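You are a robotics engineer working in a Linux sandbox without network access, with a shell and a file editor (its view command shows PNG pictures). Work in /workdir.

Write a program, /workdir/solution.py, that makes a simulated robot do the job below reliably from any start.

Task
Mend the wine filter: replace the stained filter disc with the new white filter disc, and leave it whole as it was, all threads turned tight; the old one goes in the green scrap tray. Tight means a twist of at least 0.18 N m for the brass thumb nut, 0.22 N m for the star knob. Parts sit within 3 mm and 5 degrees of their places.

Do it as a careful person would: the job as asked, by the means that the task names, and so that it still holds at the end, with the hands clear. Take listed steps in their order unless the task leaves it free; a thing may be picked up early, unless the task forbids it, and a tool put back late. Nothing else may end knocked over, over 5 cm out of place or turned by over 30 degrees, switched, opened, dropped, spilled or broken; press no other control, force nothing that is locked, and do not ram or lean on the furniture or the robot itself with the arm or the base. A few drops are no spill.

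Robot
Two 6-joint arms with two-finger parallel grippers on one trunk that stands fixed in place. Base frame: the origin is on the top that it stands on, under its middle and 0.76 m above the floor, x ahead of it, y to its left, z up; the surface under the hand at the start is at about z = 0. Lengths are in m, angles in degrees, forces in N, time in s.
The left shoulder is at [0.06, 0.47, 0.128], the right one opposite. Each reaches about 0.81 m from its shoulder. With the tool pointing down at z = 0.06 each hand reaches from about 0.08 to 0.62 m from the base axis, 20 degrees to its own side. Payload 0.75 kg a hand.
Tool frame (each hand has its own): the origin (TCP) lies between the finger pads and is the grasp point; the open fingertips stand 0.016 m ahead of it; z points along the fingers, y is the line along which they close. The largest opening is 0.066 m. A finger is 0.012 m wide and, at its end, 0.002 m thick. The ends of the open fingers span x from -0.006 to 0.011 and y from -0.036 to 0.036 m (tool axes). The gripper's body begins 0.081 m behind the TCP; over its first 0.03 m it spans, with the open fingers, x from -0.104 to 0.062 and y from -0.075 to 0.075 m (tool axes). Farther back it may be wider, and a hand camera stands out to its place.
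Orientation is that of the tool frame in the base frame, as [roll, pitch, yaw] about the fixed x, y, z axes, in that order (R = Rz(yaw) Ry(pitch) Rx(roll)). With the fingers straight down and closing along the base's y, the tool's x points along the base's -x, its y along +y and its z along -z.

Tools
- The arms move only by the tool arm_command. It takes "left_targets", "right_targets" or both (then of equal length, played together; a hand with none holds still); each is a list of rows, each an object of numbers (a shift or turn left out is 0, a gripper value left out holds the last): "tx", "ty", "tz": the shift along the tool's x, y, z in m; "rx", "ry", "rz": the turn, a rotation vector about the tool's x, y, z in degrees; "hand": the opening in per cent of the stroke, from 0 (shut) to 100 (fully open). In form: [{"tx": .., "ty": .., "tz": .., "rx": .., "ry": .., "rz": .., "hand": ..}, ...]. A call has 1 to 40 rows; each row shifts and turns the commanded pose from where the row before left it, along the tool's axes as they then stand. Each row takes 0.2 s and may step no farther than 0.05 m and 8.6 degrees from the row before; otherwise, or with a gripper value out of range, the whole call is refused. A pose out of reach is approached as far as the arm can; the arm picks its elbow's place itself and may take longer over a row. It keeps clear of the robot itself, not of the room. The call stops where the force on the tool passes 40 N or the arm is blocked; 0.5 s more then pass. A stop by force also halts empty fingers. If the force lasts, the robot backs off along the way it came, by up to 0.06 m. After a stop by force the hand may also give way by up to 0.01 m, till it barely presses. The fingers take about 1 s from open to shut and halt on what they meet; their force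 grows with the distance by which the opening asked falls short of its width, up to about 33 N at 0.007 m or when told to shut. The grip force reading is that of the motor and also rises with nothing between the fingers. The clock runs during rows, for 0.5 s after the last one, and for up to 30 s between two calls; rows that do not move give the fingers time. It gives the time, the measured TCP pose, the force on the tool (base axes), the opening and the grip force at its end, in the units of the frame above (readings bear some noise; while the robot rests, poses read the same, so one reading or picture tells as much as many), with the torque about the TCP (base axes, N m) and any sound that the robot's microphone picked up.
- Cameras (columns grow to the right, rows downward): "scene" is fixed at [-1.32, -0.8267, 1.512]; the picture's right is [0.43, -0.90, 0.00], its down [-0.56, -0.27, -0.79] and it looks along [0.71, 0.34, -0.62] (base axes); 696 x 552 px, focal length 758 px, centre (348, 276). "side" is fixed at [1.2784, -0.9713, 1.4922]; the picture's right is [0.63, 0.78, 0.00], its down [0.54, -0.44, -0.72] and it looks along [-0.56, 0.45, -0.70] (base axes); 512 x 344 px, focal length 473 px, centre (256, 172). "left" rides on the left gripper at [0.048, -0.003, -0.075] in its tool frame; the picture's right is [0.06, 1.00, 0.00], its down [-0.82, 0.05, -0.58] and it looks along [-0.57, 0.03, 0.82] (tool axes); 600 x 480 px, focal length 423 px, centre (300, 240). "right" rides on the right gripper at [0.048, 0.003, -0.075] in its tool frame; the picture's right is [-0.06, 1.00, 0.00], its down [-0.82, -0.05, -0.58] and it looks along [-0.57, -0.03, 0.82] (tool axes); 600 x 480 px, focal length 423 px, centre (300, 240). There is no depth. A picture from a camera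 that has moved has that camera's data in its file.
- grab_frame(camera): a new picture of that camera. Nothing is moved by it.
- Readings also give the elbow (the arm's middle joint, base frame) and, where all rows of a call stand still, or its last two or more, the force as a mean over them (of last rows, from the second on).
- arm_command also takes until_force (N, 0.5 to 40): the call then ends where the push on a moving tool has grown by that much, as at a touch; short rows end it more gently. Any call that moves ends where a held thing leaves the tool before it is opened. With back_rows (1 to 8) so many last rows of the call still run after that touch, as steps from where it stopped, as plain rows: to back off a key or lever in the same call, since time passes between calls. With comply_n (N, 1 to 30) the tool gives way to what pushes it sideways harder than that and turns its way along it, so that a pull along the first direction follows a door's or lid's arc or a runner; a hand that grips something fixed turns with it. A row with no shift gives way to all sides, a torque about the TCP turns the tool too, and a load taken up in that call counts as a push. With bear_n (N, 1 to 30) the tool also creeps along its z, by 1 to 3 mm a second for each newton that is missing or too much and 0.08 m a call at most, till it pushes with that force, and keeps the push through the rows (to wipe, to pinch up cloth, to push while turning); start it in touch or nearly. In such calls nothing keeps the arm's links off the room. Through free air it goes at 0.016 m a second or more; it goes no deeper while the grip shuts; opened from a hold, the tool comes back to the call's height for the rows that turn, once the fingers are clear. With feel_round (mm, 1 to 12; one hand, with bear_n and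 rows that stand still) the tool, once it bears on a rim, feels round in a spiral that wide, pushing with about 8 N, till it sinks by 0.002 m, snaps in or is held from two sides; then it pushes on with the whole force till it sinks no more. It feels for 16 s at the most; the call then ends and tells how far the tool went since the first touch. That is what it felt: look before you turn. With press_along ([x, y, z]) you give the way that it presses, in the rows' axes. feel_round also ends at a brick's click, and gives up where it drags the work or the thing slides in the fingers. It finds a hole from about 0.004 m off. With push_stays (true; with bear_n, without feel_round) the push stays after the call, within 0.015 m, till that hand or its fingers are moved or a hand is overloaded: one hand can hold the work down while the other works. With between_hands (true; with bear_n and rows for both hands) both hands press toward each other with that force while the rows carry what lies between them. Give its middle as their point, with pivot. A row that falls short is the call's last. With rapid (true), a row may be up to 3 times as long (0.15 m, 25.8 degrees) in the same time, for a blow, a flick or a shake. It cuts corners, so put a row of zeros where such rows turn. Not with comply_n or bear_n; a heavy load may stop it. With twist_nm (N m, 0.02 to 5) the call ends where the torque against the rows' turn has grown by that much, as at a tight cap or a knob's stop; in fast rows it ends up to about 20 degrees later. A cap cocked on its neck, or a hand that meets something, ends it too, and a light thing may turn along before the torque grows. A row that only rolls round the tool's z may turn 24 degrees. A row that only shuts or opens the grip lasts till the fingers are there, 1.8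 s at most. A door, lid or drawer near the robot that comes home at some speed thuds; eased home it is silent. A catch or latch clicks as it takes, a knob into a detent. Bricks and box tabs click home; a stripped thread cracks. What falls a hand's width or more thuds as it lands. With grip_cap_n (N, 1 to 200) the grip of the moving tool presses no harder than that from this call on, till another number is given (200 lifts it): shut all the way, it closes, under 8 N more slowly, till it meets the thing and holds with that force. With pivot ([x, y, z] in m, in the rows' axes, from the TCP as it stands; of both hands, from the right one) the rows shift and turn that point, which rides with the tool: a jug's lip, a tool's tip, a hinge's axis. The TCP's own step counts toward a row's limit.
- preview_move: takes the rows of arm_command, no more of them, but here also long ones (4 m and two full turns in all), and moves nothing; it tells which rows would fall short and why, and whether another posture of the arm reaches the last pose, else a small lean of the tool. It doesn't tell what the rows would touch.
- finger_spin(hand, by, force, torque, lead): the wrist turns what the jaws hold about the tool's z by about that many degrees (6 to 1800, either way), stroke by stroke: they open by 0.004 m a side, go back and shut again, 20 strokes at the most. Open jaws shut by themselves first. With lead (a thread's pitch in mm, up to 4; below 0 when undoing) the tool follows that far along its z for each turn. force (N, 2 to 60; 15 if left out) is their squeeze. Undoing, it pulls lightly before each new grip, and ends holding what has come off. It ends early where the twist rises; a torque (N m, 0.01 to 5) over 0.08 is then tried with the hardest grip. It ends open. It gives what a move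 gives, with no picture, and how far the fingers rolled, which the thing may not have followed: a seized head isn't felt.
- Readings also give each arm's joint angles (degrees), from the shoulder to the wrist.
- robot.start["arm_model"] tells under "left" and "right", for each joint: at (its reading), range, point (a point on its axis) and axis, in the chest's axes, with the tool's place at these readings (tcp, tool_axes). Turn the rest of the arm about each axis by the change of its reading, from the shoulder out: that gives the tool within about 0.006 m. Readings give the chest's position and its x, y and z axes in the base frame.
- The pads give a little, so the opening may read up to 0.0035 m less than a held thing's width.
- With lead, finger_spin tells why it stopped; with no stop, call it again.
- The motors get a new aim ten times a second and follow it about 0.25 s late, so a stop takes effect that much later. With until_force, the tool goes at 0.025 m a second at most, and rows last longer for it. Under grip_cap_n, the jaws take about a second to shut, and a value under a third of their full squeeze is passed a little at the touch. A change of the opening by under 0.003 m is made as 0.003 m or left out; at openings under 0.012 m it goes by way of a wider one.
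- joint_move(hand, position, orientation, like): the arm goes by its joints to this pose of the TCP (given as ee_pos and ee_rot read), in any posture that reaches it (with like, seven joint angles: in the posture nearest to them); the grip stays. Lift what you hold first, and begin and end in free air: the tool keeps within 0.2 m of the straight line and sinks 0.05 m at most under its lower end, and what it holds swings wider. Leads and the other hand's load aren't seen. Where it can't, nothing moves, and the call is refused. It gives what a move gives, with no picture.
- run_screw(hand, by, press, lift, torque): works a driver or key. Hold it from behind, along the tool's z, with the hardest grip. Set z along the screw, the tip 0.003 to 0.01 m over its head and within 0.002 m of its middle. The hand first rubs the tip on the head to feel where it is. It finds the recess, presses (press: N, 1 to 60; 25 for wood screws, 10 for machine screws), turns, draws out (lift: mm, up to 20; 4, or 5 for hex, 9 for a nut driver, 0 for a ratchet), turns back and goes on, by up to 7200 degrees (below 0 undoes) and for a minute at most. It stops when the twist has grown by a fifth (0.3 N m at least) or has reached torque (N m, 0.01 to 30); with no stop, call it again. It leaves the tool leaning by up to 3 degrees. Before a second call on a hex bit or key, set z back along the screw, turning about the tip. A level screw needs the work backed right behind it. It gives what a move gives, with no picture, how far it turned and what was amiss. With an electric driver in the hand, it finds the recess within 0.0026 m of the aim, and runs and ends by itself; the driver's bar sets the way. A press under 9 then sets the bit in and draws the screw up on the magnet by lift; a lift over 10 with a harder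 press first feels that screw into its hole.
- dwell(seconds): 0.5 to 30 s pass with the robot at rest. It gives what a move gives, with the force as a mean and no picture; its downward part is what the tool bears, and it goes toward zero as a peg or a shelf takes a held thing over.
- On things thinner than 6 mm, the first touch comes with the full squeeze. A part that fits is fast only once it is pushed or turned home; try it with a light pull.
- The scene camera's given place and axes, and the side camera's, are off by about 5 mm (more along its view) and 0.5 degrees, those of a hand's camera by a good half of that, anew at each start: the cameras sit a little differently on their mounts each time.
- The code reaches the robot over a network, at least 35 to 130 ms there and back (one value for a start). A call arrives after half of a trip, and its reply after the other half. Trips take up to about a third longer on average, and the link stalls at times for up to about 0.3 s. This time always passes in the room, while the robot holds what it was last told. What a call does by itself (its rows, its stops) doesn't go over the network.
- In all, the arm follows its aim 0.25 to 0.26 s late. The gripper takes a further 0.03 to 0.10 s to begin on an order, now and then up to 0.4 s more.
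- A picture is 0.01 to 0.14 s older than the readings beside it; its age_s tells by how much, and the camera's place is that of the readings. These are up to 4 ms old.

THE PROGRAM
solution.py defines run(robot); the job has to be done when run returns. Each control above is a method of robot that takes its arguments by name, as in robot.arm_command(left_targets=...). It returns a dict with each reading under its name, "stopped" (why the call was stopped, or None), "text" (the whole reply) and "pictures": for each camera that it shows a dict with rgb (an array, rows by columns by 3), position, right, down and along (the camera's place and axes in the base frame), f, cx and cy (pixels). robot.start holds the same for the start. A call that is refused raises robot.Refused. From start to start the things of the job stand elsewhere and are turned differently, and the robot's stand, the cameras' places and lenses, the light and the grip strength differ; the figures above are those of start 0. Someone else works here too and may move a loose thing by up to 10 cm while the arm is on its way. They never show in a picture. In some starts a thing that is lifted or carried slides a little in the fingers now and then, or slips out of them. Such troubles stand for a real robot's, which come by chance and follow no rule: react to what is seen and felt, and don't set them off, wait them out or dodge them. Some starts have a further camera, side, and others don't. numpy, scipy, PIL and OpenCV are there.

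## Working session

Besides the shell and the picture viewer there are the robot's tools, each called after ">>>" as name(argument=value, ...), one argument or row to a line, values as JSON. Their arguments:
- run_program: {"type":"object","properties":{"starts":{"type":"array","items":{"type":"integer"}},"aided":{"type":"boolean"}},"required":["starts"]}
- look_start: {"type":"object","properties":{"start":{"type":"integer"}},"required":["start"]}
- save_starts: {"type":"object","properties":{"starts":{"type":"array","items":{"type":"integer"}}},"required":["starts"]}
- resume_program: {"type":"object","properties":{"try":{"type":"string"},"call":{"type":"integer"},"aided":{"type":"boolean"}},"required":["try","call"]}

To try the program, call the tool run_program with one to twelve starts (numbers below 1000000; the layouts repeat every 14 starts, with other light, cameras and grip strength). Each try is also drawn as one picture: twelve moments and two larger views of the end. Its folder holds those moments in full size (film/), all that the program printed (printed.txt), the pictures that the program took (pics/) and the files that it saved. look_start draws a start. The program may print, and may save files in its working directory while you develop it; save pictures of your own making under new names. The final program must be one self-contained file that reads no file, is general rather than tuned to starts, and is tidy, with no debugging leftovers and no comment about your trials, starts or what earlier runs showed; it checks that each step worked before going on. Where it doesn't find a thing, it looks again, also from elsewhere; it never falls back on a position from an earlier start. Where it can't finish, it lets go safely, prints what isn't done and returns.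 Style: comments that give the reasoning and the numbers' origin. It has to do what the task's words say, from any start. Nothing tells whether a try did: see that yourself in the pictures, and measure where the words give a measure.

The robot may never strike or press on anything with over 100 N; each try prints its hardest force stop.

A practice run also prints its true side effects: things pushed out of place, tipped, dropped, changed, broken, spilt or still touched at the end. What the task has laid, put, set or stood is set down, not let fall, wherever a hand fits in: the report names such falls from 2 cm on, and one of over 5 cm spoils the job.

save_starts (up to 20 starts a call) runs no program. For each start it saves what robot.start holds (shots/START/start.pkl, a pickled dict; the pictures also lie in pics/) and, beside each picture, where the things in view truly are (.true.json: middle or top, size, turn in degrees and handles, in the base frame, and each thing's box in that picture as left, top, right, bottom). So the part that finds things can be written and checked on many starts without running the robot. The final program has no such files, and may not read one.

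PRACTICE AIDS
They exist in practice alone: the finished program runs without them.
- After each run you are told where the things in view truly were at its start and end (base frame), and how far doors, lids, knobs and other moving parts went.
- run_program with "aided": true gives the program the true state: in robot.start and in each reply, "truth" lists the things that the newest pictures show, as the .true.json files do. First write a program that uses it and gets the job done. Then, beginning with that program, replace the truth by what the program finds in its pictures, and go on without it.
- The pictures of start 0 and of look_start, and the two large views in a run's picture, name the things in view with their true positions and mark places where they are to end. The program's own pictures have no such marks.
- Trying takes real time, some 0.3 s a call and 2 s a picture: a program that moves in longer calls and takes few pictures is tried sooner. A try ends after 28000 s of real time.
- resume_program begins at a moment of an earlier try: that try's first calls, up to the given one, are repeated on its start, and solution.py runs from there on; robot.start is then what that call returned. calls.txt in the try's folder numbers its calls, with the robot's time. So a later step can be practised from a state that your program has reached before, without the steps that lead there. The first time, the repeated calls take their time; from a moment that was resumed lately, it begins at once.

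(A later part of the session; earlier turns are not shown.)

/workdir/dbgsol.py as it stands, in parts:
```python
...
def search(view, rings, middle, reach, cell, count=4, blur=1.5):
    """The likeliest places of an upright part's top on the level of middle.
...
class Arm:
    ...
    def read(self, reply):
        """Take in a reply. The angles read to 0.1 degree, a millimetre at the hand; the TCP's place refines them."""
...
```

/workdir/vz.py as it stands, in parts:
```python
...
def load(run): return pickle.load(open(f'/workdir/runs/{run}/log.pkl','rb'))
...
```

>>> run_program(
  starts=[56,57,58,59,60,61,62,63,64,65,66,67],
  aided=true,
)

```text
start 56: the program ran to its end; ended at 347 s after 219 calls; force stops 0; side effects: none; picture: runs/043_start56/film.png
truly, at the start (base frame, m): white filter disc middle [0.145, 0.043, 0.048], turned -90.0 degrees; white filter disc middle [0.17, 0.258, 0.028], turned -90.0 degrees; filter dome middle [0.145, 0.043, 0.078], turned -90.0 degrees; brass thumb nut middle [0.145, 0.043, 0.097], turned -90.0 degrees; star knob middle [0.145, 0.043, 0.14], turned -90.0 degrees; stained filter disc middle [0.145, 0.043, 0.076], turned -90.0 degrees; green scrap tray top [0.22, -0.211, 0.004], turned -92.0 degrees; wine filter leaflet middle [0.45, -0.38, 0.133], turned -88.0 degrees; glass middle [0.465, 0.227, 0.045], turned -171.0 degrees; disc board middle [0.17, 0.258, 0.015], turned -90.0 degrees; water carafe middle [0.51, 0.328, 0.105], turned 180.0 degrees; wine filter base middle [0.145, 0.043, 0.067], turned -90.0 degrees; scrap tray middle [0.22, -0.211, 0.014], turned -92.0 degrees; orange middle [0.42, 0.513, 0.038], turned -177.0 degrees; fruit bowl middle [0.455, 0.503, 0.036],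 turned -180.0 degrees; apple middle [0.492, 0.504, 0.037], turned -179.0 degrees
truly, at the end (base frame, m): white filter disc middle [0.144, 0.045, 0.048], turned -92.0 degrees; white filter disc middle [0.17, 0.258, 0.028], turned -90.0 degrees; filter dome middle [0.144, 0.045, 0.078], turned -92.0 degrees; brass thumb nut middle [0.144, 0.045, 0.097], turned -92.0 degrees; star knob middle [-0.054, -0.041, 0.014], turned -9.0 degrees; stained filter disc middle [0.144, 0.045, 0.076], turned -92.0 degrees; green scrap tray top [0.22, -0.211, 0.004], turned -92.0 degrees; wine filter leaflet middle [0.45, -0.38, 0.133], turned -88.0 degrees; orange middle [0.42, 0.513, 0.038], turned -177.0 degrees; fruit bowl middle [0.455, 0.503, 0.036], turned -180.0 degrees; water carafe middle [0.51, 0.328, 0.105], turned 180.0 degrees; apple middle [0.492, 0.504, 0.037], turned -179.0 degrees; disc board middle [0.17, 0.258, 0.015], turned -90.0 degrees; scrap tray middle [0.22, -0.211, 0.014], turned -92.0 degrees; glass middle [0.465, 0.227, 0.045], turned -171.0 degrees
Trying again: the star knob was dropped
Stopped: the star knob can't be found. Not done: take off the star knob; take off the dome; take off the thumb nut; lay the stained disc in the tray; put on the new disc; tighten the thumb nut; put on the dome; tighten the star knob; take the hands away.

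start 57: the program ran to its end; ended at 1469 s after 1122 calls; force stops 0; side effects: none; picture: runs/043_start57/film.png
truly, at the start (base frame, m): white filter disc middle [0.245, -0.007, 0.048], turned -90.0 degrees; white filter disc middle [0.27, 0.208, 0.028], turned -90.0 degrees; filter dome middle [0.245, -0.007, 0.078], turned -90.0 degrees; brass thumb nut middle [0.245, -0.007, 0.097], turned -90.0 degrees; star knob middle [0.245, -0.007, 0.14], turned -90.0 degrees; stained filter disc middle [0.245, -0.007, 0.076], turned -90.0 degrees; green scrap tray top [0.314, -0.229, 0.004], turned -102.0 degrees; wine filter base middle [0.245, -0.007, 0.067], turned -90.0 degrees; disc board middle [0.27, 0.208, 0.015], turned -90.0 degrees; scrap tray middle [0.314, -0.229, 0.014], turned -102.0 degrees; glass middle [0.603, 0.15, 0.045], turned -170.0 degrees; water carafe middle [0.61, 0.278, 0.105], turned 180.0 degrees
truly, at the end (base frame, m): white filter disc middle [0.245, -0.008, 0.048], turned -91.0 degrees; white filter disc middle [0.245, -0.007, 0.076], turned -85.0 degrees; filter dome middle [0.245, -0.008, 0.078], turned -99.0 degrees; brass thumb nut middle [0.245, -0.007, 0.097], turned 64.0 degrees; star knob middle [0.245, -0.007, 0.139], turned 18.0 degrees; stained filter disc middle [0.32, -0.225, 0.018], turned -115.0 degrees; green scrap tray top [0.314, -0.229, 0.004], turned -102.0 degrees; wine filter leaflet middle [0.54, -0.415, 0.133], turned -89.0 degrees; scrap tray middle [0.314, -0.229, 0.014], turned -102.0 degrees; orange middle [0.52, 0.463, 0.038], turned -178.0 degrees; disc board middle [0.266, 0.212, 0.015], turned -90.0 degrees; fruit bowl middle [0.555, 0.453, 0.036], turned 180.0 degrees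; apple middle [0.592, 0.454, 0.037], turned -179.0 degrees; water carafe middle [0.61, 0.278, 0.105], turned 180.0 degrees
Trying again: the dome was dropped
Trying again: the thumb nut was dropped
Trying again: the thumb nut wasn't gripped
Trying again: the new disc was dropped
Trying again: the thumb nut wasn't gripped
Trying again: the dome was dropped
The filter is mended.

start 58: the program ran to its end; ended at 1747 s after 1242 calls; force stops 0; side effects: none; picture: runs/043_start58/film.png
truly, at the start (base frame, m): white filter disc middle [0.245, -0.007, 0.048], turned -90.0 degrees; white filter disc middle [0.27, 0.208, 0.028], turned -90.0 degrees; filter dome middle [0.245, -0.007, 0.078], turned -90.0 degrees; brass thumb nut middle [0.245, -0.007, 0.097], turned -90.0 degrees; star knob middle [0.245, -0.007, 0.14], turned -90.0 degrees; stained filter disc middle [0.245, -0.007, 0.076], turned -90.0 degrees; green scrap tray top [0.302, -0.224, 0.004], turned -81.0 degrees; wine filter base middle [0.245, -0.007, 0.067], turned -90.0 degrees; scrap tray middle [0.302, -0.224, 0.014], turned -81.0 degrees; disc board middle [0.27, 0.208, 0.015], turned -90.0 degrees; wine filter leaflet middle [0.549, -0.402, 0.133], turned -94.0 degrees; glass middle [0.598, 0.129, 0.045], turned 169.0 degrees; water carafe middle [0.61, 0.278, 0.105], turned 180.0 degrees
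truly, at the end (base frame, m): white filter disc middle [0.245, -0.008, 0.048], turned -92.0 degrees; white filter disc middle [0.245, -0.008, 0.076], turned -85.0 degrees; filter dome middle [0.245, -0.007, 0.078], turned -94.0 degrees; brass thumb nut middle [0.245, -0.007, 0.097], turned 26.0 degrees; star knob middle [0.245, -0.007, 0.139], turned 45.0 degrees; stained filter disc middle [0.306, -0.215, 0.018], turned -114.0 degrees; green scrap tray top [0.302, -0.224, 0.004], turned -81.0 degrees; wine filter leaflet middle [0.549, -0.402, 0.133], turned -94.0 degrees; orange middle [0.503, 0.466, 0.038], turned -177.0 degrees; scrap tray middle [0.302, -0.224, 0.014], turned -81.0 degrees; disc board middle [0.27, 0.211, 0.015], turned -91.0 degrees; fruit bowl middle [0.539, 0.456, 0.036], turned -180.0 degrees; apple middle [0.576, 0.458, 0.037], turned -179.0 degrees; water carafe middle [0.61, 0.278, 0.105], turned 180.0 degrees
Trying again: the star knob was dropped
Trying again: the star knob wasn't gripped
Trying again: the dome was dropped
Trying again: the thumb nut was dropped
Trying again: the new disc was dropped
Trying again: the star knob was dropped
The filter is mended.

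start 59: the program ran to its end; ended at 1476 s after 1093 calls; force stops 0; side effects: filter disc old was dropped, not set down; picture: runs/043_start59/film.png
truly, at the start (base frame, m): white filter disc middle [0.245, -0.007, 0.048], turned -90.0 degrees; white filter disc middle [0.27, 0.208, 0.028], turned -90.0 degrees; filter dome middle [0.245, -0.007, 0.078], turned -90.0 degrees; brass thumb nut middle [0.245, -0.007, 0.097], turned -90.0 degrees; star knob middle [0.245, -0.007, 0.14], turned -90.0 degrees; stained filter disc middle [0.245, -0.007, 0.076], turned -90.0 degrees; green scrap tray top [0.269, -0.274, 0.004], turned -92.0 degrees; wine filter base middle [0.245, -0.007, 0.067], turned -90.0 degrees; disc board middle [0.27, 0.208, 0.015], turned -90.0 degrees; scrap tray middle [0.269, -0.274, 0.014], turned -92.0 degrees; glass middle [0.585, 0.134, 0.045], turned -176.0 degrees; water carafe middle [0.61, 0.278, 0.105], turned 180.0 degrees; wine filter leaflet middle [0.553, -0.396, 0.133], turned -90.0 degrees
truly, at the end (base frame, m): white filter disc middle [0.245, -0.006, 0.048], turned -94.0 degrees; white filter disc middle [0.244, -0.006, 0.076], turned -115.0 degrees; filter dome middle [0.246, -0.006, 0.078], turned -97.0 degrees; brass thumb nut middle [0.245, -0.006, 0.097], turned 36.0 degrees; star knob middle [0.245, -0.006, 0.139], turned 75.0 degrees; stained filter disc middle [0.272, -0.266, 0.018], turned -123.0 degrees; green scrap tray top [0.27, -0.274, 0.004], turned -92.0 degrees; scrap tray middle [0.27, -0.274, 0.014], turned -92.0 degrees; wine filter leaflet middle [0.553, -0.396, 0.133], turned -90.0 degrees; orange middle [0.52, 0.463, 0.038], turned -178.0 degrees; disc board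 middle [0.27, 0.208, 0.015], turned -90.0 degrees; fruit bowl middle [0.555, 0.453, 0.036], turned 180.0 degrees; apple middle [0.592, 0.454, 0.037], turned -179.0 degrees; water carafe middle [0.61, 0.278, 0.105], turned 180.0 degrees
Trying again: the star knob was dropped
Trying again: the dome was dropped
Trying again: the thumb nut was dropped
Trying again: the stained disc was dropped
Trying again: the thumb nut isn't seen in its place
Trying again: the thumb nut slipped from the fingers
Trying again: the dome was dropped
The filter is mended.

start 60: the program ran to its end; ended at 323 s after 217 calls; force stops 0; side effects: none; picture: runs/043_start60/film.png
truly, at the start (base frame, m): white filter disc middle [0.245, -0.007, 0.048], turned -90.0 degrees; white filter disc middle [0.27, 0.208, 0.028], turned -90.0 degrees; filter dome middle [0.245, -0.007, 0.078], turned -90.0 degrees; brass thumb nut middle [0.245, -0.007, 0.097], turned -90.0 degrees; star knob middle [0.245, -0.007, 0.14], turned -90.0 degrees; stained filter disc middle [0.245, -0.007, 0.076], turned -90.0 degrees; green scrap tray top [0.313, -0.248, 0.004], turned -80.0 degrees; wine filter base middle [0.245, -0.007, 0.067], turned -90.0 degrees; disc board middle [0.27, 0.208, 0.015], turned -90.0 degrees; scrap tray middle [0.313, -0.248, 0.014], turned -80.0 degrees; glass middle [0.597, 0.13, 0.045], turned 156.0 degrees; water carafe middle [0.61, 0.278, 0.105], turned 180.0 degrees
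truly, at the end (base frame, m): white filter disc middle [0.245, -0.007, 0.048], turned -90.0 degrees; white filter disc middle [0.27, 0.208, 0.028], turned -90.0 degrees; filter dome middle [0.245, -0.007, 0.078], turned -90.0 degrees; brass thumb nut middle [0.245, -0.007, 0.097], turned -90.0 degrees; star knob middle [0.64, 0.216, 0.02], turned 153.0 degrees; stained filter disc middle [0.245, -0.007, 0.076], turned -90.0 degrees; green scrap tray top [0.313, -0.248, 0.004], turned -80.0 degrees; wine filter leaflet middle [0.552, -0.424, 0.133], turned -90.0 degrees; scrap tray middle [0.313, -0.248, 0.014], turned -80.0 degrees; orange middle [0.52, 0.463, 0.038], turned -178.0 degrees; disc board middle [0.27, 0.208, 0.015], turned -90.0 degrees; fruit bowl middle [0.555, 0.453, 0.036], turned 180.0 degrees; apple middle [0.592, 0.454, 0.037], turned -179.0 degrees; water carafe middle [0.61, 0.278, 0.105], turned 180.0 degrees
Trying again: the star knob was dropped
Stopped: the star knob can't be found. Not done: take off the star knob; take off the dome; take off the thumb nut; lay the stained disc in the tray; put on the new disc; tighten the thumb nut; put on the dome; tighten the star knob; take the hands away.

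start 61: the program ran to its end; ended at 1319 s after 959 calls; force stops 0; side effects: none; picture: runs/043_start61/film.png
truly, at the start (base frame, m): white filter disc middle [0.245, -0.007, 0.048], turned -90.0 degrees; white filter disc middle [0.27, 0.208, 0.028], turned -90.0 degrees; filter dome middle [0.245, -0.007, 0.078], turned -90.0 degrees; brass thumb nut middle [0.245, -0.007, 0.097], turned -90.0 degrees; star knob middle [0.245, -0.007, 0.14], turned -90.0 degrees; stained filter disc middle [0.245, -0.007, 0.076], turned -90.0 degrees; green scrap tray top [0.296, -0.219, 0.004], turned -93.0 degrees; wine filter base middle [0.245, -0.007, 0.067], turned -90.0 degrees; disc board middle [0.27, 0.208, 0.015], turned -90.0 degrees; scrap tray middle [0.296, -0.219, 0.014], turned -93.0 degrees; glass middle [0.591, 0.125, 0.045], turned -175.0 degrees; water carafe middle [0.61, 0.278, 0.105], turned 180.0 degrees
truly, at the end (base frame, m): white filter disc middle [0.245, -0.008, 0.048], turned -91.0 degrees; white filter disc middle [0.245, -0.007, 0.076], turned -110.0 degrees; filter dome middle [0.244, -0.007, 0.078], turned -55.0 degrees; brass thumb nut middle [0.245, -0.007, 0.097], turned 26.0 degrees; star knob middle [0.245, -0.007, 0.139], turned 22.0 degrees; stained filter disc middle [0.301, -0.214, 0.018], turned -116.0 degrees; green scrap tray top [0.296, -0.219, 0.004], turned -93.0 degrees; wine filter leaflet middle [0.538, -0.439, 0.133], turned -89.0 degrees; orange middle [0.52, 0.463, 0.038], turned -178.0 degrees; scrap tray middle [0.296, -0.219, 0.014], turned -93.0 degrees; disc board middle [0.271, 0.21, 0.015], turned -89.0 degrees; fruit bowl middle [0.555, 0.453, 0.036], turned 180.0 degrees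; apple middle [0.592, 0.454, 0.037], turned -179.0 degrees; water carafe middle [0.61, 0.278, 0.105], turned 180.0 degrees
Trying again: the star knob was dropped
Trying again: the dome was dropped
Trying again: the dome was dropped
Trying again: the dome slipped from the fingers
Trying again: the dome slipped from the fingers
The filter is mended.

start 62: the program ran to its end; ended at 1295 s after 978 calls; force stops 0; side effects: none; picture: runs/043_start62/film.png
truly, at the start (base frame, m): white filter disc middle [0.145, 0.043, 0.048], turned -90.0 degrees; white filter disc middle [0.17, 0.258, 0.028], turned -90.0 degrees; filter dome middle [0.145, 0.043, 0.078], turned -90.0 degrees; brass thumb nut middle [0.145, 0.043, 0.097], turned -90.0 degrees; star knob middle [0.145, 0.043, 0.14], turned -90.0 degrees; stained filter disc middle [0.145, 0.043, 0.076], turned -90.0 degrees; green scrap tray top [0.223, -0.19, 0.004], turned -76.0 degrees; scrap tray middle [0.223, -0.19, 0.014], turned -76.0 degrees; disc board middle [0.17, 0.258, 0.015], turned -90.0 degrees; glass middle [0.492, 0.22, 0.045], turned -159.0 degrees; water carafe middle [0.51, 0.328, 0.105], turned 180.0 degrees; wine filter base middle [0.145, 0.043, 0.067], turned -90.0 degrees; wine filter leaflet middle [0.454, -0.379, 0.133], turned -88.0 degrees; orange middle [0.42, 0.513, 0.038], turned -178.0 degrees; fruit bowl middle [0.455, 0.503, 0.036], turned 180.0 degrees; apple middle [0.492, 0.504, 0.037], turned -179.0 degrees
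truly, at the end (base frame, m): white filter disc middle [0.154, 0.065, 0.048], turned -71.0 degrees; white filter disc middle [0.155, 0.067, 0.076], turned -111.0 degrees; filter dome middle [0.155, 0.066, 0.078], turned -65.0 degrees; brass thumb nut middle [0.154, 0.066, 0.097], turned 46.0 degrees; star knob middle [0.154, 0.066, 0.139], turned 39.0 degrees; stained filter disc middle [0.221, -0.184, 0.018], turned -74.0 degrees; green scrap tray top [0.224, -0.194, 0.004], turned -76.0 degrees; wine filter leaflet middle [0.454, -0.379, 0.133], turned -88.0 degrees; orange middle [0.42, 0.513, 0.038], turned -178.0 degrees; fruit bowl middle [0.455, 0.503, 0.036], turned 180.0 degrees; water carafe middle [0.51, 0.328, 0.105], turned 180.0 degrees; apple middle [0.492, 0.504, 0.037], turned -179.0 degrees; disc board middle [0.17, 0.258, 0.015], turned -90.0 degrees; scrap tray middle [0.224, -0.194, 0.014], turned -76.0 degrees; glass middle [0.492, 0.22, 0.045], turned -159.0 degrees
Trying again: the star knob was dropped
Trying again: the star knob slipped from the fingers
Trying again: the stained disc was dropped
Trying again: the new disc was dropped
Trying again: the thumb nut was dropped
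The filter is mended.

start 63: the program ran to its end; ended at 282 s after 197 calls; force stops 0; side effects: none; picture: runs/043_start63/film.png
truly, at the start (base frame, m): white filter disc middle [0.245, -0.007, 0.048], turned -90.0 degrees; white filter disc middle [0.27, 0.208, 0.028], turned -90.0 degrees; filter dome middle [0.245, -0.007, 0.078], turned -90.0 degrees; brass thumb nut middle [0.245, -0.007, 0.097], turned -90.0 degrees; star knob middle [0.245, -0.007, 0.14], turned -90.0 degrees; stained filter disc middle [0.245, -0.007, 0.076], turned -90.0 degrees; green scrap tray top [0.302, -0.233, 0.004], turned -84.0 degrees; wine filter base middle [0.245, -0.007, 0.067], turned -90.0 degrees; disc board middle [0.27, 0.208, 0.015], turned -90.0 degrees; scrap tray middle [0.302, -0.233, 0.014], turned -84.0 degrees; glass middle [0.584, 0.127, 0.045], turned -154.0 degrees; water carafe middle [0.61, 0.278, 0.105], turned 180.0 degrees
truly, at the end (base frame, m): white filter disc middle [0.245, -0.007, 0.048], turned -90.0 degrees; white filter disc middle [0.27, 0.208, 0.028], turned -90.0 degrees; filter dome middle [0.245, -0.007, 0.078], turned -90.0 degrees; brass thumb nut middle [0.245, -0.007, 0.097], turned -90.0 degrees; star knob middle [0.569, 0.176, 0.014], turned -174.0 degrees; stained filter disc middle [0.245, -0.007, 0.076], turned -90.0 degrees; green scrap tray top [0.302, -0.233, 0.004], turned -84.0 degrees; wine filter leaflet middle [0.55, -0.404, 0.133], turned -91.0 degrees; scrap tray middle [0.302, -0.233, 0.014], turned -84.0 degrees; orange middle [0.52, 0.463, 0.038], turned -178.0 degrees; disc board middle [0.27, 0.208, 0.015], turned -90.0 degrees; fruit bowl middle [0.555, 0.453, 0.036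], turned 180.0 degrees; apple middle [0.592, 0.454, 0.037], turned -179.0 degrees; water carafe middle [0.61, 0.278, 0.105], turned 180.0 degrees
Trying again: the star knob was dropped
Trying again: the star knob wasn't gripped
Stopped: the star knob lies where the hand can't take it. Not done: take off the star knob; take off the dome; take off the thumb nut; lay the stained disc in the tray; put on the new disc; tighten the thumb nut; put on the dome; tighten the star knob; take the hands away.

start 64: the program ran to its end; ended at 1462 s after 1095 calls; force stops 0; side effects: filter dome was dropped, not set down; filter nut was dropped, not set down; picture: runs/043_start64/film.png
truly, at the start (base frame, m): white filter disc middle [0.245, -0.007, 0.048], turned -90.0 degrees; white filter disc middle [0.27, 0.208, 0.028], turned -90.0 degrees; filter dome middle [0.245, -0.007, 0.078], turned -90.0 degrees; brass thumb nut middle [0.245, -0.007, 0.097], turned -90.0 degrees; star knob middle [0.245, -0.007, 0.14], turned -90.0 degrees; stained filter disc middle [0.245, -0.007, 0.076], turned -90.0 degrees; green scrap tray top [0.304, -0.253, 0.004], turned -75.0 degrees; scrap tray middle [0.304, -0.253, 0.014], turned -75.0 degrees; wine filter base middle [0.245, -0.007, 0.067], turned -90.0 degrees; disc board middle [0.27, 0.208, 0.015], turned -90.0 degrees; wine filter leaflet middle [0.559, -0.429, 0.133], turned -91.0 degrees; glass middle [0.601, 0.155, 0.045], turned -169.0 degrees; water carafe middle [0.61, 0.278, 0.105], turned 180.0 degrees
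truly, at the end (base frame, m): white filter disc middle [0.245, -0.008, 0.048], turned -90.0 degrees; white filter disc middle [0.245, -0.006, 0.076], turned -111.0 degrees; filter dome middle [0.245, -0.007, 0.078], turned -86.0 degrees; brass thumb nut middle [0.245, -0.007, 0.097], turned 29.0 degrees; star knob middle [0.245, -0.007, 0.139], turned -149.0 degrees; stained filter disc middle [0.31, -0.251, 0.018], turned -118.0 degrees; green scrap tray top [0.304, -0.252, 0.004], turned -75.0 degrees; scrap tray middle [0.304, -0.252, 0.014], turned -75.0 degrees; wine filter leaflet middle [0.559, -0.429, 0.133], turned -91.0 degrees; orange middle [0.52, 0.463, 0.038], turned -178.0 degrees; disc board middle [0.27, 0.208, 0.015], turned -90.0 degrees; fruit bowl middle [0.555, 0.453, 0.036], turned 180.0 degrees; apple middle [0.592, 0.454, 0.037], turned -179.0 degrees; water carafe middle [0.61, 0.278, 0.105], turned 180.0 degrees
Trying again: the star knob was dropped
Trying again: the dome was dropped
Trying again: the thumb nut wasn't gripped
Trying again: the thumb nut was dropped
Trying again: the dome was dropped
Trying again: the star knob was dropped
The filter is mended.

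start 65: the program ran to its end; ended at 1608 s after 1210 calls; force stops 0; side effects: none; picture: runs/043_start65/film.png
truly, at the start (base frame, m): white filter disc middle [0.145, 0.043, 0.048], turned -90.0 degrees; white filter disc middle [0.17, 0.258, 0.028], turned -90.0 degrees; filter dome middle [0.145, 0.043, 0.078], turned -90.0 degrees; brass thumb nut middle [0.145, 0.043, 0.097], turned -90.0 degrees; star knob middle [0.145, 0.043, 0.14], turned -90.0 degrees; stained filter disc middle [0.145, 0.043, 0.076], turned -90.0 degrees; green scrap tray top [0.213, -0.173, 0.004], turned -95.0 degrees; wine filter leaflet middle [0.451, -0.391, 0.133], turned -91.0 degrees; disc board middle [0.17, 0.258, 0.015], turned -90.0 degrees; water carafe middle [0.51, 0.328, 0.105], turned 180.0 degrees; glass middle [0.494, 0.215, 0.045], turned 159.0 degrees; wine filter base middle [0.145, 0.043, 0.067], turned -90.0 degrees; orange middle [0.42, 0.513, 0.038], turned -177.0 degrees; fruit bowl middle [0.455, 0.503, 0.036], turned -180.0 degrees; scrap tray middle [0.213, -0.173, 0.014], turned -95.0 degrees; apple middle [0.492, 0.504, 0.037], turned -179.0 degrees
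truly, at the end (base frame, m): white filter disc middle [0.145, 0.042, 0.048], turned -90.0 degrees; white filter disc middle [0.145, 0.043, 0.076], turned -100.0 degrees; filter dome middle [0.145, 0.043, 0.078], turned -42.0 degrees; brass thumb nut middle [0.145, 0.043, 0.097], turned 51.0 degrees; star knob middle [0.145, 0.043, 0.139], turned -1.0 degrees; stained filter disc middle [0.212, -0.169, 0.018], turned -104.0 degrees; green scrap tray top [0.214, -0.173, 0.004], turned -95.0 degrees; wine filter leaflet middle [0.451, -0.391, 0.133], turned -91.0 degrees; orange middle [0.421, 0.513, 0.038], turned -177.0 degrees; fruit bowl middle [0.457, 0.504, 0.036], turned 179.0 degrees; water carafe middle [0.51, 0.328, 0.105], turned 180.0 degrees; apple middle [0.494, 0.505, 0.037], turned -180.0 degrees; disc board middle [0.17, 0.257, 0.015], turned -90.0 degrees; scrap tray middle [0.214, -0.173, 0.014], turned -95.0 degrees; glass middle [0.494, 0.215, 0.045], turned 159.0 degrees
Trying again: the dome was dropped
Trying again: the thumb nut was dropped
Trying again: the new disc was dropped
Trying again: the thumb nut was dropped
Trying again: the thumb nut is upside down
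Trying again: the star knob was dropped
The filter is mended.

start 66: the program ran to its end; ended at 1276 s after 965 calls; force stops 0; side effects: none; picture: runs/043_start66/film.png
truly, at the start (base frame, m): white filter disc middle [0.245, 0.043, 0.048], turned -90.0 degrees; white filter disc middle [0.27, 0.258, 0.028], turned -90.0 degrees; filter dome middle [0.245, 0.043, 0.078], turned -90.0 degrees; brass thumb nut middle [0.245, 0.043, 0.097], turned -90.0 degrees; star knob middle [0.245, 0.043, 0.14], turned -90.0 degrees; stained filter disc middle [0.245, 0.043, 0.076], turned -90.0 degrees; green scrap tray top [0.29, -0.198, 0.004], turned -85.0 degrees; wine filter base middle [0.245, 0.043, 0.067], turned -90.0 degrees; disc board middle [0.27, 0.258, 0.015], turned -90.0 degrees; scrap tray middle [0.29, -0.198, 0.014], turned -85.0 degrees; glass middle [0.572, 0.172, 0.045], turned -166.0 degrees; water carafe middle [0.61, 0.328, 0.105], turned 180.0 degrees
truly, at the end (base frame, m): white filter disc middle [0.246, 0.043, 0.048], turned -89.0 degrees; white filter disc middle [0.246, 0.044, 0.076], turned -98.0 degrees; filter dome middle [0.246, 0.043, 0.078], turned -68.0 degrees; brass thumb nut middle [0.246, 0.044, 0.097], turned 31.0 degrees; star knob middle [0.246, 0.044, 0.139], turned -147.0 degrees; stained filter disc middle [0.296, -0.189, 0.018], turned -111.0 degrees; green scrap tray top [0.29, -0.198, 0.004], turned -85.0 degrees; wine filter leaflet middle [0.545, -0.399, 0.133], turned -88.0 degrees; disc board middle [0.27, 0.258, 0.015], turned -90.0 degrees; orange middle [0.52, 0.513, 0.038], turned -178.0 degrees; scrap tray middle [0.29, -0.198, 0.014], turned -85.0 degrees; fruit bowl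 middle [0.555, 0.503, 0.036], turned 180.0 degrees; water carafe middle [0.61, 0.328, 0.105], turned 180.0 degrees; apple middle [0.592, 0.504, 0.037], turned -179.0 degrees
Trying again: the new disc was dropped
Trying again: the dome wasn't gripped
Trying again: the star knob was dropped
The filter is mended.

start 67: the program ran to its end; ended at 1127 s after 866 calls; force stops 0; side effects: none; picture: runs/043_start67/film.png
truly, at the start (base frame, m): white filter disc middle [0.245, -0.007, 0.048], turned -90.0 degrees; white filter disc middle [0.27, 0.208, 0.028], turned -90.0 degrees; filter dome middle [0.245, -0.007, 0.078], turned -90.0 degrees; brass thumb nut middle [0.245, -0.007, 0.097], turned -90.0 degrees; star knob middle [0.245, -0.007, 0.14], turned -90.0 degrees; stained filter disc middle [0.245, -0.007, 0.076], turned -90.0 degrees; green scrap tray top [0.3, -0.233, 0.004], turned -103.0 degrees; disc board middle [0.27, 0.208, 0.015], turned -90.0 degrees; wine filter base middle [0.245, -0.007, 0.067], turned -90.0 degrees; scrap tray middle [0.3, -0.233, 0.014], turned -103.0 degrees; glass middle [0.586, 0.148, 0.045], turned -140.0 degrees; water carafe middle [0.61, 0.278, 0.105], turned 180.0 degrees
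truly, at the end (base frame, m): white filter disc middle [0.246, -0.004, 0.048], turned -89.0 degrees; white filter disc middle [0.246, -0.005, 0.076], turned -111.0 degrees; filter dome middle [0.246, -0.005, 0.078], turned -89.0 degrees; brass thumb nut middle [0.246, -0.004, 0.097], turned 24.0 degrees; star knob middle [0.246, -0.004, 0.139], turned 20.0 degrees; stained filter disc middle [0.305, -0.229, 0.018], turned -121.0 degrees; green scrap tray top [0.301, -0.234, 0.004], turned -103.0 degrees; wine filter leaflet middle [0.535, -0.398, 0.133], turned -90.0 degrees; scrap tray middle [0.301, -0.234, 0.014], turned -103.0 degrees; orange middle [0.52, 0.465, 0.038], turned -177.0 degrees; disc board middle [0.27, 0.207, 0.015], turned -90.0 degrees; fruit bowl middle [0.555, 0.455, 0.036], turned -180.0 degrees; apple middle [0.592, 0.456, 0.037], turned -179.0 degrees; water carafe middle [0.61, 0.278, 0.105], turned 180.0 degrees
Trying again: the dome was dropped
Trying again: the thumb nut was dropped
Trying again: the stained disc was dropped
The filter is mended.
```

```bash
cd /workdir; for s in 59 62 67; do echo == $s; grep -A14 "CHAOS stained" runs/043_start$s/dbg.txt | grep -E "CHAOS|inspect|STAND" | cut -c1-130;  grep -A400 "CHAOS stained" runs/043_start$s/dbg.txt | grep -E "STAND UP stained|PUT stained|down at" | head -3; done; echo == 64; grep -E "CHAOS|STAND UP|PICK|FIT|fitted|AGAIN|inspect .*\[\(" runs/043_start64/dbg.txt | cut -c1-120 | sed -n 4,40p
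```

```text
== 59
503 689 CHAOS stained disc put_down 12 16 [ 265.9 -269.5  129. ]
518 714 STAND UP stained disc [ 266.4 -269.6   30.9] 1
535 737 PUT stained disc [ 266.2 -268.1    2.1]
542 744 down at [1.  0.9 2.3]
== 62
402 537 CHAOS stained disc put_down 7 16 [ 202.9 -124.2  188.4]
416 553 STAND UP stained disc [187.7 -68.3  31.7] 13
433 574 PUT stained disc [ 217.1 -181.4    2.4]
440 583 down at [0.4 1.1 1.5]
== 67
430 558 CHAOS stained disc put_down 4 15 [ 275.1 -118.5  187.5]
444 576 STAND UP stained disc [ 282.1 -112.6   41.3] 28
474 612 PUT stained disc [ 303.1 -231.1    3. ]
482 620 down at [-0.1  0.8  0.8]
== 64
171 238   inspect star knob [([534.9, 29.9, 12.6], 177, 0.78), ([534.9, 29.9, 12.6], 177, 0.78), ([534.9, 29.9, 12.6], 1
171 238 STAND UP star knob [535.4  30.1  -0.9] 177
219 305   inspect star knob [([427.2, 180.1, 21.7], 86, 0.73), ([427.2, 180.1, 21.7], 86, 0.73), ([427.2, 180.1, 21.6], 
219 305 STAND UP star knob [425.  166.8  22.5] 86
260 362 PICK dome
273 376 CHAOS dome put_down 11 17 [ 89.2 172.1 258.4]
273 376 AGAIN the dome was dropped
287 393   inspect dome [([90.7, 78.9, 49.8], 0, 0.95), ([90.8, 79.1, 49.8], 0, 0.95), ([90.7, 78.9, 49.8], 0, 0.95)]
287 393 STAND UP dome [90.9 79.2 97.8] 0
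323 438 PICK thumb nut
337 451 AGAIN the thumb nut wasn't gripped
343 457 PICK thumb nut
449 608 CHAOS thumb nut put_down 12 19 [410.4 279.7 172.9]
449 608 AGAIN the thumb nut was dropped
464 630   inspect thumb nut [([399.5, 227.6, 7.0], 3, 0.81), ([399.5, 227.7, 7.0], 3, 0.79), ([399.5, 227.6, 6.9], 2, 0.
464 630 STAND UP thumb nut [399.2 227.4  14.5] 3
525 712 PICK stained disc
563 759 PICK new disc
575 770 FIT new disc
592 788 fitted new disc [-0.3 -0.8 -0.2]
601 801 PICK thumb nut
615 815 FIT thumb nut
630 832 fitted thumb nut [ 0.2 -1.2  0.8]
761 1023 PICK dome
773 1035 FIT dome
774 1038 CHAOS dome thread_on 9 17 [185.4  55.3 247.8]
774 1038 AGAIN the dome was dropped
788 1055   inspect dome [([102.4, 49.8, 49.7], 0, 0.95), ([102.4, 49.7, 49.7], 0, 0.94), ([102.4, 49.8, 49.7], 0, 0.94)]
788 1055 STAND UP dome [102.7  49.8  97.7] 0
832 1109 PICK dome
845 1122 FIT dome
859 1137 fitted dome [ 0.2 -0.4  0.3]
868 1149 PICK star knob
887 1167 FIT star knob
888 1169 CHAOS star knob thread_on 4 17 [421.9 163.2 169.8]
888 1169 AGAIN the star knob was dropped
903 1189   inspect star knob [([422.1, 163.6, 14.2], 2, 0.79), ([422.1, 163.6, 14.2], 2, 0.79), ([422.1, 163.6, 14.2], 2
```

```bash
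cd /workdir && cat > t_drops.py <<'E'
import pickle,glob,re,sys,numpy as np
names={'star knob':'star knob','dome':'filter dome','thumb nut':'brass thumb nut'}
for d in sorted(glob.glob('runs/04[0-9]_*')):
    try: log=pickle.load(open(d+'/log.pkl','rb')); txt=open(d+'/dbg.txt').read()
    except Exception: continue
    F=[t['centre'] for t in log[0][2]['truth'] if t['name']=='filter dome'][0]
    for m in re.finditer(r'^(\d+) \d+ AGAIN the (star knob|dome|thumb nut) (was dropped|slipped)',txt,re.M):
        n=int(m[1]); part=m[2]
        if part!=sys.argv[1] and not (sys.argv[1]=='real' and m[3]=='slipped'): continue
        ch=re.search(r'^%d \d+ CHAOS .*? (put_down|thread_on) (\d+) (\d+)'%n,txt,re.M)
        pos=[r['left_ee_pos'] for _,_,r in log[:n+1] if 'left_ee_pos' in r]
        got=[t for _,_,r in log[n+1:] for t in r.get('truth') or [] if t['name']==names[part]]
        t=got[0] if got else None
        print(d[5:],part,ch.groups() if ch else 'REAL',np.round((np.array(pos[-2])-[*F[:2],0])*1e3),'->',np.round((np.array(pos[-1])-[*F[:2],0])*1e3),'ends',t and (np.round((np.array(t['centre'])-[*F[:2],0])*1e3).tolist(),t['tilt']))
E
python3 t_drops.py 'star knob'; python3 t_drops.py real
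```

```text
042_start44 star knob ('put_down', '2', '16') [  3.   5. 164.] -> [ 44.  46. 170.] ends ([0.0, 0.0, 147.0], 0)
042_start45 star knob ('thread_on', '10', '17') [180. 175.  33.] -> [ 56.  56. 169.] ends ([140.0, 33.0, 14.0], 180)
042_start46 star knob ('thread_on', '10', '17') [182. 175.  34.] -> [ 59.  58. 172.] ends ([105.0, 101.0, 14.0], 0)
042_start49 star knob ('put_down', '5', '16') [ -4.  -5. 158.] -> [ 99.  94. 173.] ends ([186.0, 208.0, 17.0], 52)
042_start52 star knob ('put_down', '5', '13') [  5.   7. 161.] -> [121.  73. 170.] ends ([380.0, 184.0, 17.0], 55)
042_start53 star knob ('put_down', '13', '16') [ -3.  -4. 161.] -> [183. 181.  91.] ends ([184.0, 182.0, 14.0], 0)
042_start54 star knob ('put_down', '1', '15') [  4.  -0. 164.] -> [-10.  21. 177.] ends ([0.0, 0.0, 147.0], 0)
043_start56 star knob ('put_down', '10', '14') [ -4.   2. 161.] -> [-132.  150.  119.] ends ([-199.0, -84.0, 14.0], 0)
043_start58 star knob ('put_down', '14', '16') [  2.   4. 160.] -> [182. 187.  60.] ends ([182.0, 183.0, 14.0], 0)
043_start58 star knob ('thread_on', '11', '17') [178. 184.  31.] -> [ 41.  44. 168.] ends ([71.0, 72.0, 14.0], 0)
043_start59 star knob ('put_down', '6', '16') [ -4.  -6. 162.] -> [120. 116. 173.] ends ([280.0, 130.0, 14.0], 180)
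043_start60 star knob ('put_down', '12', '16') [ -5.   1. 163.] -> [181. 182. 118.] ends ([395.0, 223.0, 20.0], 90)
043_start61 star knob ('put_down', '13', '16') [  1.   1. 165.] -> [180. 182.  89.] ends ([181.0, 179.0, 14.0], 0)
043_start62 star knob ('put_down', '1', '14') [ -4.   2. 161.] -> [-18.  23. 173.] ends ([0.0, 0.0, 147.0], 0)
043_start62 star knob REAL [ -4.   1. 153.] -> [ 42.   8. 152.] ends ([12.0, 22.0, 147.0], 0)
043_start63 star knob ('put_down', '12', '16') [ -5.  -7. 163.] -> [180. 179. 117.] ends ([325.0, 182.0, 14.0], 0)
043_start64 star knob ('put_down', '12', '16') [ -5.  -9. 168.] -> [184. 175. 117.] ends ([292.0, 41.0, 14.0], 180)
043_start64 star knob ('thread_on', '4', '17') [181. 167.  34.] -> [179. 169. 171.] ends ([180.0, 175.0, 14.0], 0)
043_start65 star knob ('thread_on', '2', '15') [-123.  151.   31.] -> [-123.  153.  141.] ends ([-117.0, 135.0, 17.0], 52)
043_start66 star knob ('thread_on', '7', '14') [143.  86.  33.] -> [ 71.  44. 171.] ends ([238.0, 155.0, 17.0], 56)
040_start24 thumb nut REAL [  1.   5. 136.] -> [  2.   6. 149.] ends ([1.0, 1.0, 108.0], 0)
040_start24 thumb nut REAL [180. 180.  30.] -> [181. 178. 157.] ends ([241.0, 194.0, 8.0], 180)
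042_start42 dome REAL [ -5.   3. 145.] -> [ -4.   5. 159.] ends ([-3.0, 1.0, 78.0], 0)
042_start43 dome REAL [-142.  174.  112.] -> [-139.  173.  218.] ends ([-128.0, 180.0, 48.0], 0)
043_start59 thumb nut REAL [-12. -11. 111.] -> [-24. -16. 109.] ends ([0.0, 1.0, 97.0], 0)
043_start61 dome REAL [-114.  108.  115.] -> [-113.  108.  236.] ends ([-109.0, 124.0, 48.0], 0)
043_start61 dome REAL [-150.  186.  114.] -> [-149.  186.  249.] ends ([-199.0, 180.0, 48.0], 0)
043_start62 star knob REAL [ -4.   1. 153.] -> [ 42.   8. 152.] ends ([12.0, 22.0, 147.0], 0)
```

```bash
cd /workdir && n=$(grep -n "AGAIN the star knob slipped" runs/043_start62/dbg.txt | cut -d: -f1); sed -n "$((n-34)),$((n+1))p" runs/043_start62/dbg.txt | cut -c1-190
```

```text
146 206 AGAIN the star knob was dropped
149 209 l move [125.1  67.1 200. ] miss [-0.2  0.6  0.4] [-0.2 -0.1 -0.1]
150 210 l move [125.1  67.1 200. ] miss [-0.1 -1.   0.8] [0.  0.2 0.1]
150 210 SEEK star knob
151 212   roll -155 q6 -1.9 lead 0.15 [125.6  65.6 200.6] T 0.08 0.0656
152 214 l move [117.7 158.3 263. ] miss [1.8 0.9 0.7] [-0.3 -0.2 -0.1]
153 214 # look_at  knob (145, 43, 147) t0 y43.0
154 216   roll -85 q6 -86.4 lead -0.01 [119.7 160.6 264.4] T 0.11 0.0656
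155 218 l move [239.9 102.7 263. ] miss [-0.3  0.2 -0.5] [ 0.1 -0.1 -0.2]
156 218 # look_at  
157 219   roll -54 q6 -140.7 lead -0.05 [239.3 101.6 262.4] T 0.08 0.0656
158 221 l move [234.4   2.8 263. ] miss [-0.9 -1.3  0.1] [ 0.2 -0.2 -0.4]
159 221 # look_at  
159 221   inspect star knob [([139.1, 43.3, 147.7], 1, 0.6), ([139.1, 43.3, 147.7], 1, 0.6), ([139.1, 43.3, 147.7], 1, 0.6)]
160 224 l move [139.1  43.6 221.2] miss [-0.2 -2.3 -2.4] [0.  0.2 0.2]
161 224 # hover star knob 
161 224   find star knob [139.   43.5 161.2] d [-0.1 -0.1  0. ] share 0.92 [-0.  0.]
161 224 PICK star knob
162 225 l move [139.   43.5 196.2] miss [-0.3 -1.2  0.3] [-0.1  0.1 -0.2]
163 226     nudge [139.   43.5 189.5] [-0.4 -0.6 -1.4] [-0.2  0.2 -0.4]
164 227     nudge [139.   43.5 181.1] [-0.3  1.1 -1.7] [ 0.   0.2 -0.4]
165 228     nudge [139.   43.5 172.4] [-0.2 -0.   1.7] [-0.4  0.1 -0.3]
166 229     nudge [139.   43.5 168.2] [ 0.  -0.1  2.5] [-0.5  0.1 -0.3]
167 230     nudge [139.   43.5 168.2] [ 0.2 -0.   1.3] [-0.4  0.1 -0.3]
168 231     nudge [139.   43.5 168.2] [-0.2  2.3 -2.2] [ 0.9  0.3 -0.3]
169 231 # seize star knob 
169 231   find star knob [139.2  43.2 161.5] d [ 0.2 -0.3  0.4] share 0.87 [-0. -0.]
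170 233     nudge [139.2  43.2 162. ] [ 0.3 -1.3  1. ] [-0.3  0.1 -0.3]
171 234     nudge [139.2  43.2 159. ] [-0.  -0.3 -0.7] [-0.1  0.2 -0.4]
172 235     nudge [139.2  43.2 154.5] [ 0.1 -0.6  1.5] [-0.2  0.  -0.3]
173 236     nudge [139.2  43.2 154.5] [-0.1 -0.1 -0. ] [-0.2  0.1 -0.3]
173 236   ready [0.  0.1 0. ]
174 237   grip 0.039 [139.3  43.3 153.9]
176 242 EVENT ['stopped in row 13 (left hand): the held thing left the tool; the commanded pose is now the measured one']
176 242 AGAIN the star knob slipped from the fingers
179 246 l move [176.2  47.6 200. ] miss [-2.5  1.7  6.9] [-1.1  0.3  0.2]
```

```bash
cd /workdir && n=$(grep -n "AGAIN the thumb nut isn't seen" runs/043_start59/dbg.txt | cut -d: -f1); sed -n "$((n-75)),$((n+45))p" runs/043_start59/dbg.txt | grep -v -E "nudge|roll|move" | cut -c1-150
```

```text
729 999   ready [ 0.   0.2 -0.3]
730 1001   grip 0.0296 [238.9  -9.8 111.6]
750 1028 TIGHT 0.42 [0.16, 0.12, 0.14, 0.11, 0.11]
756 1034 # hover thumb nut white (244, -6, 76) t0 y-115.0; nut (245, -6, 97) t0 y39.0
756 1034   find thumb nut [239.4 -10.1 102.6] d [ 0.7 -0.7 -3.2] share 0.50 [0. 0.]
756 1034 SEATED thumb nut False
759 1038 # lookouts  white (245, -6, 48) t0 y-94.0
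759 1038   find thumb nut [240.7 -11.9  99.7] d [86.7 50.  -6.1] share 0.76 [0. 0.]
761 1040 # hover thumb nut 
761 1040   find thumb nut [239.   -9.5 104.5] d [-1.7  2.4  4.7] share 0.46 [-0. -0.]
761 1040 SEATED thumb nut False
764 1044 # lookouts  
764 1044   find thumb nut [244.    4.6 100.7] d [-125.9  -22.9   -5.1] share 0.26 [ 0. -0.]
766 1047 # lookouts  
766 1047   find thumb nut [242.3 -15.2  99.9] d [ 117.8 -120.7   -6. ] share 0.50 [-0. -0.]
768 1049 # lookouts  
768 1049   find thumb nut [240.5 -16.2  99.9] d [ -31.9 -183.1   -6. ] share 0.72 [-0. -0.]
770 1053 # hover thumb nut 
770 1053   find thumb nut [239.3  -9.9 104.1] d [-1.2  6.4  4.2] share 0.48 [0. 0.]
770 1053 SEATED thumb nut False
773 1058 # lookouts  
773 1058   find thumb nut [ 83.1 190.9 111.2] d [ 46.5 -10.    5.3] share 0.32 [ 0. -0.]
775 1061 # lookouts  
775 1061   find thumb nut [378.6 211.4 100.8] d [ -2.  -73.5  -5.1] share 0.26 [-0. -0.]
777 1063 # lookouts  
777 1063   find thumb nut [473.3 362.4 110.9] d [191.9  47.3   5. ] share 0.26 [-0. -0.]
779 1066 # lookouts  
779 1066   find thumb nut [497.1 411.3 110.9] d [-30.8 211.4   5.1] share 0.23 [ 0. -0.]
781 1069 # lookouts  
781 1069   find thumb nut [573.2 508.3 110.9] d [144.4  70.6   5.1] share 0.32 [-0. -0.]
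783 1071 # lookouts  
783 1071   find thumb nut [533.8 427.9 110.9] d [-64.4   5.    5. ] share 0.30 [-0. -0.]
783 1071 AGAIN the thumb nut isn't seen in its place
790 1082 # hover thumb nut 
790 1082   find thumb nut [239.   -9.3 103.7] d [ 0.3  0.1 -1.4] share 0.67 [-0.  0.]
790 1082 PICK thumb nut
793 1084 # seize thumb nut 
793 1084   find thumb nut [238.8  -9.6 104.7] d [-0.2 -0.3  1. ] share 0.61 [ 0. -0.]
799 1091   ready [-0.5  0.1  1.1]
800 1092   grip 0.0289 [238.9  -9.4 110.3]
807 1102 EVENT ['stopped in row 4 (left hand): the held thing left the tool; the commanded pose is now the measured one']
807 1102 AGAIN the thumb nut slipped from the fingers
811 1107 SEEK thumb nut
814 1110 # look_at  nut (245, -6, 97) t0 y36.0
817 1114 # look_at  
820 1120 # look_at  
820 1120   inspect thumb nut [([238.7, -9.6, 97.9], 179, 0.67), ([238.7, -9.6, 97.9], 2, 0.66), ([238.7, -9.6, 97.9], 179, 0.65)]
822 1123 # hover thumb nut 
822 1123   find thumb nut [238.8  -8.9 101.8] d [ 0.2  0.8 -3.6] share 0.72 [0. 0.]
822 1123 PICK thumb nut
```

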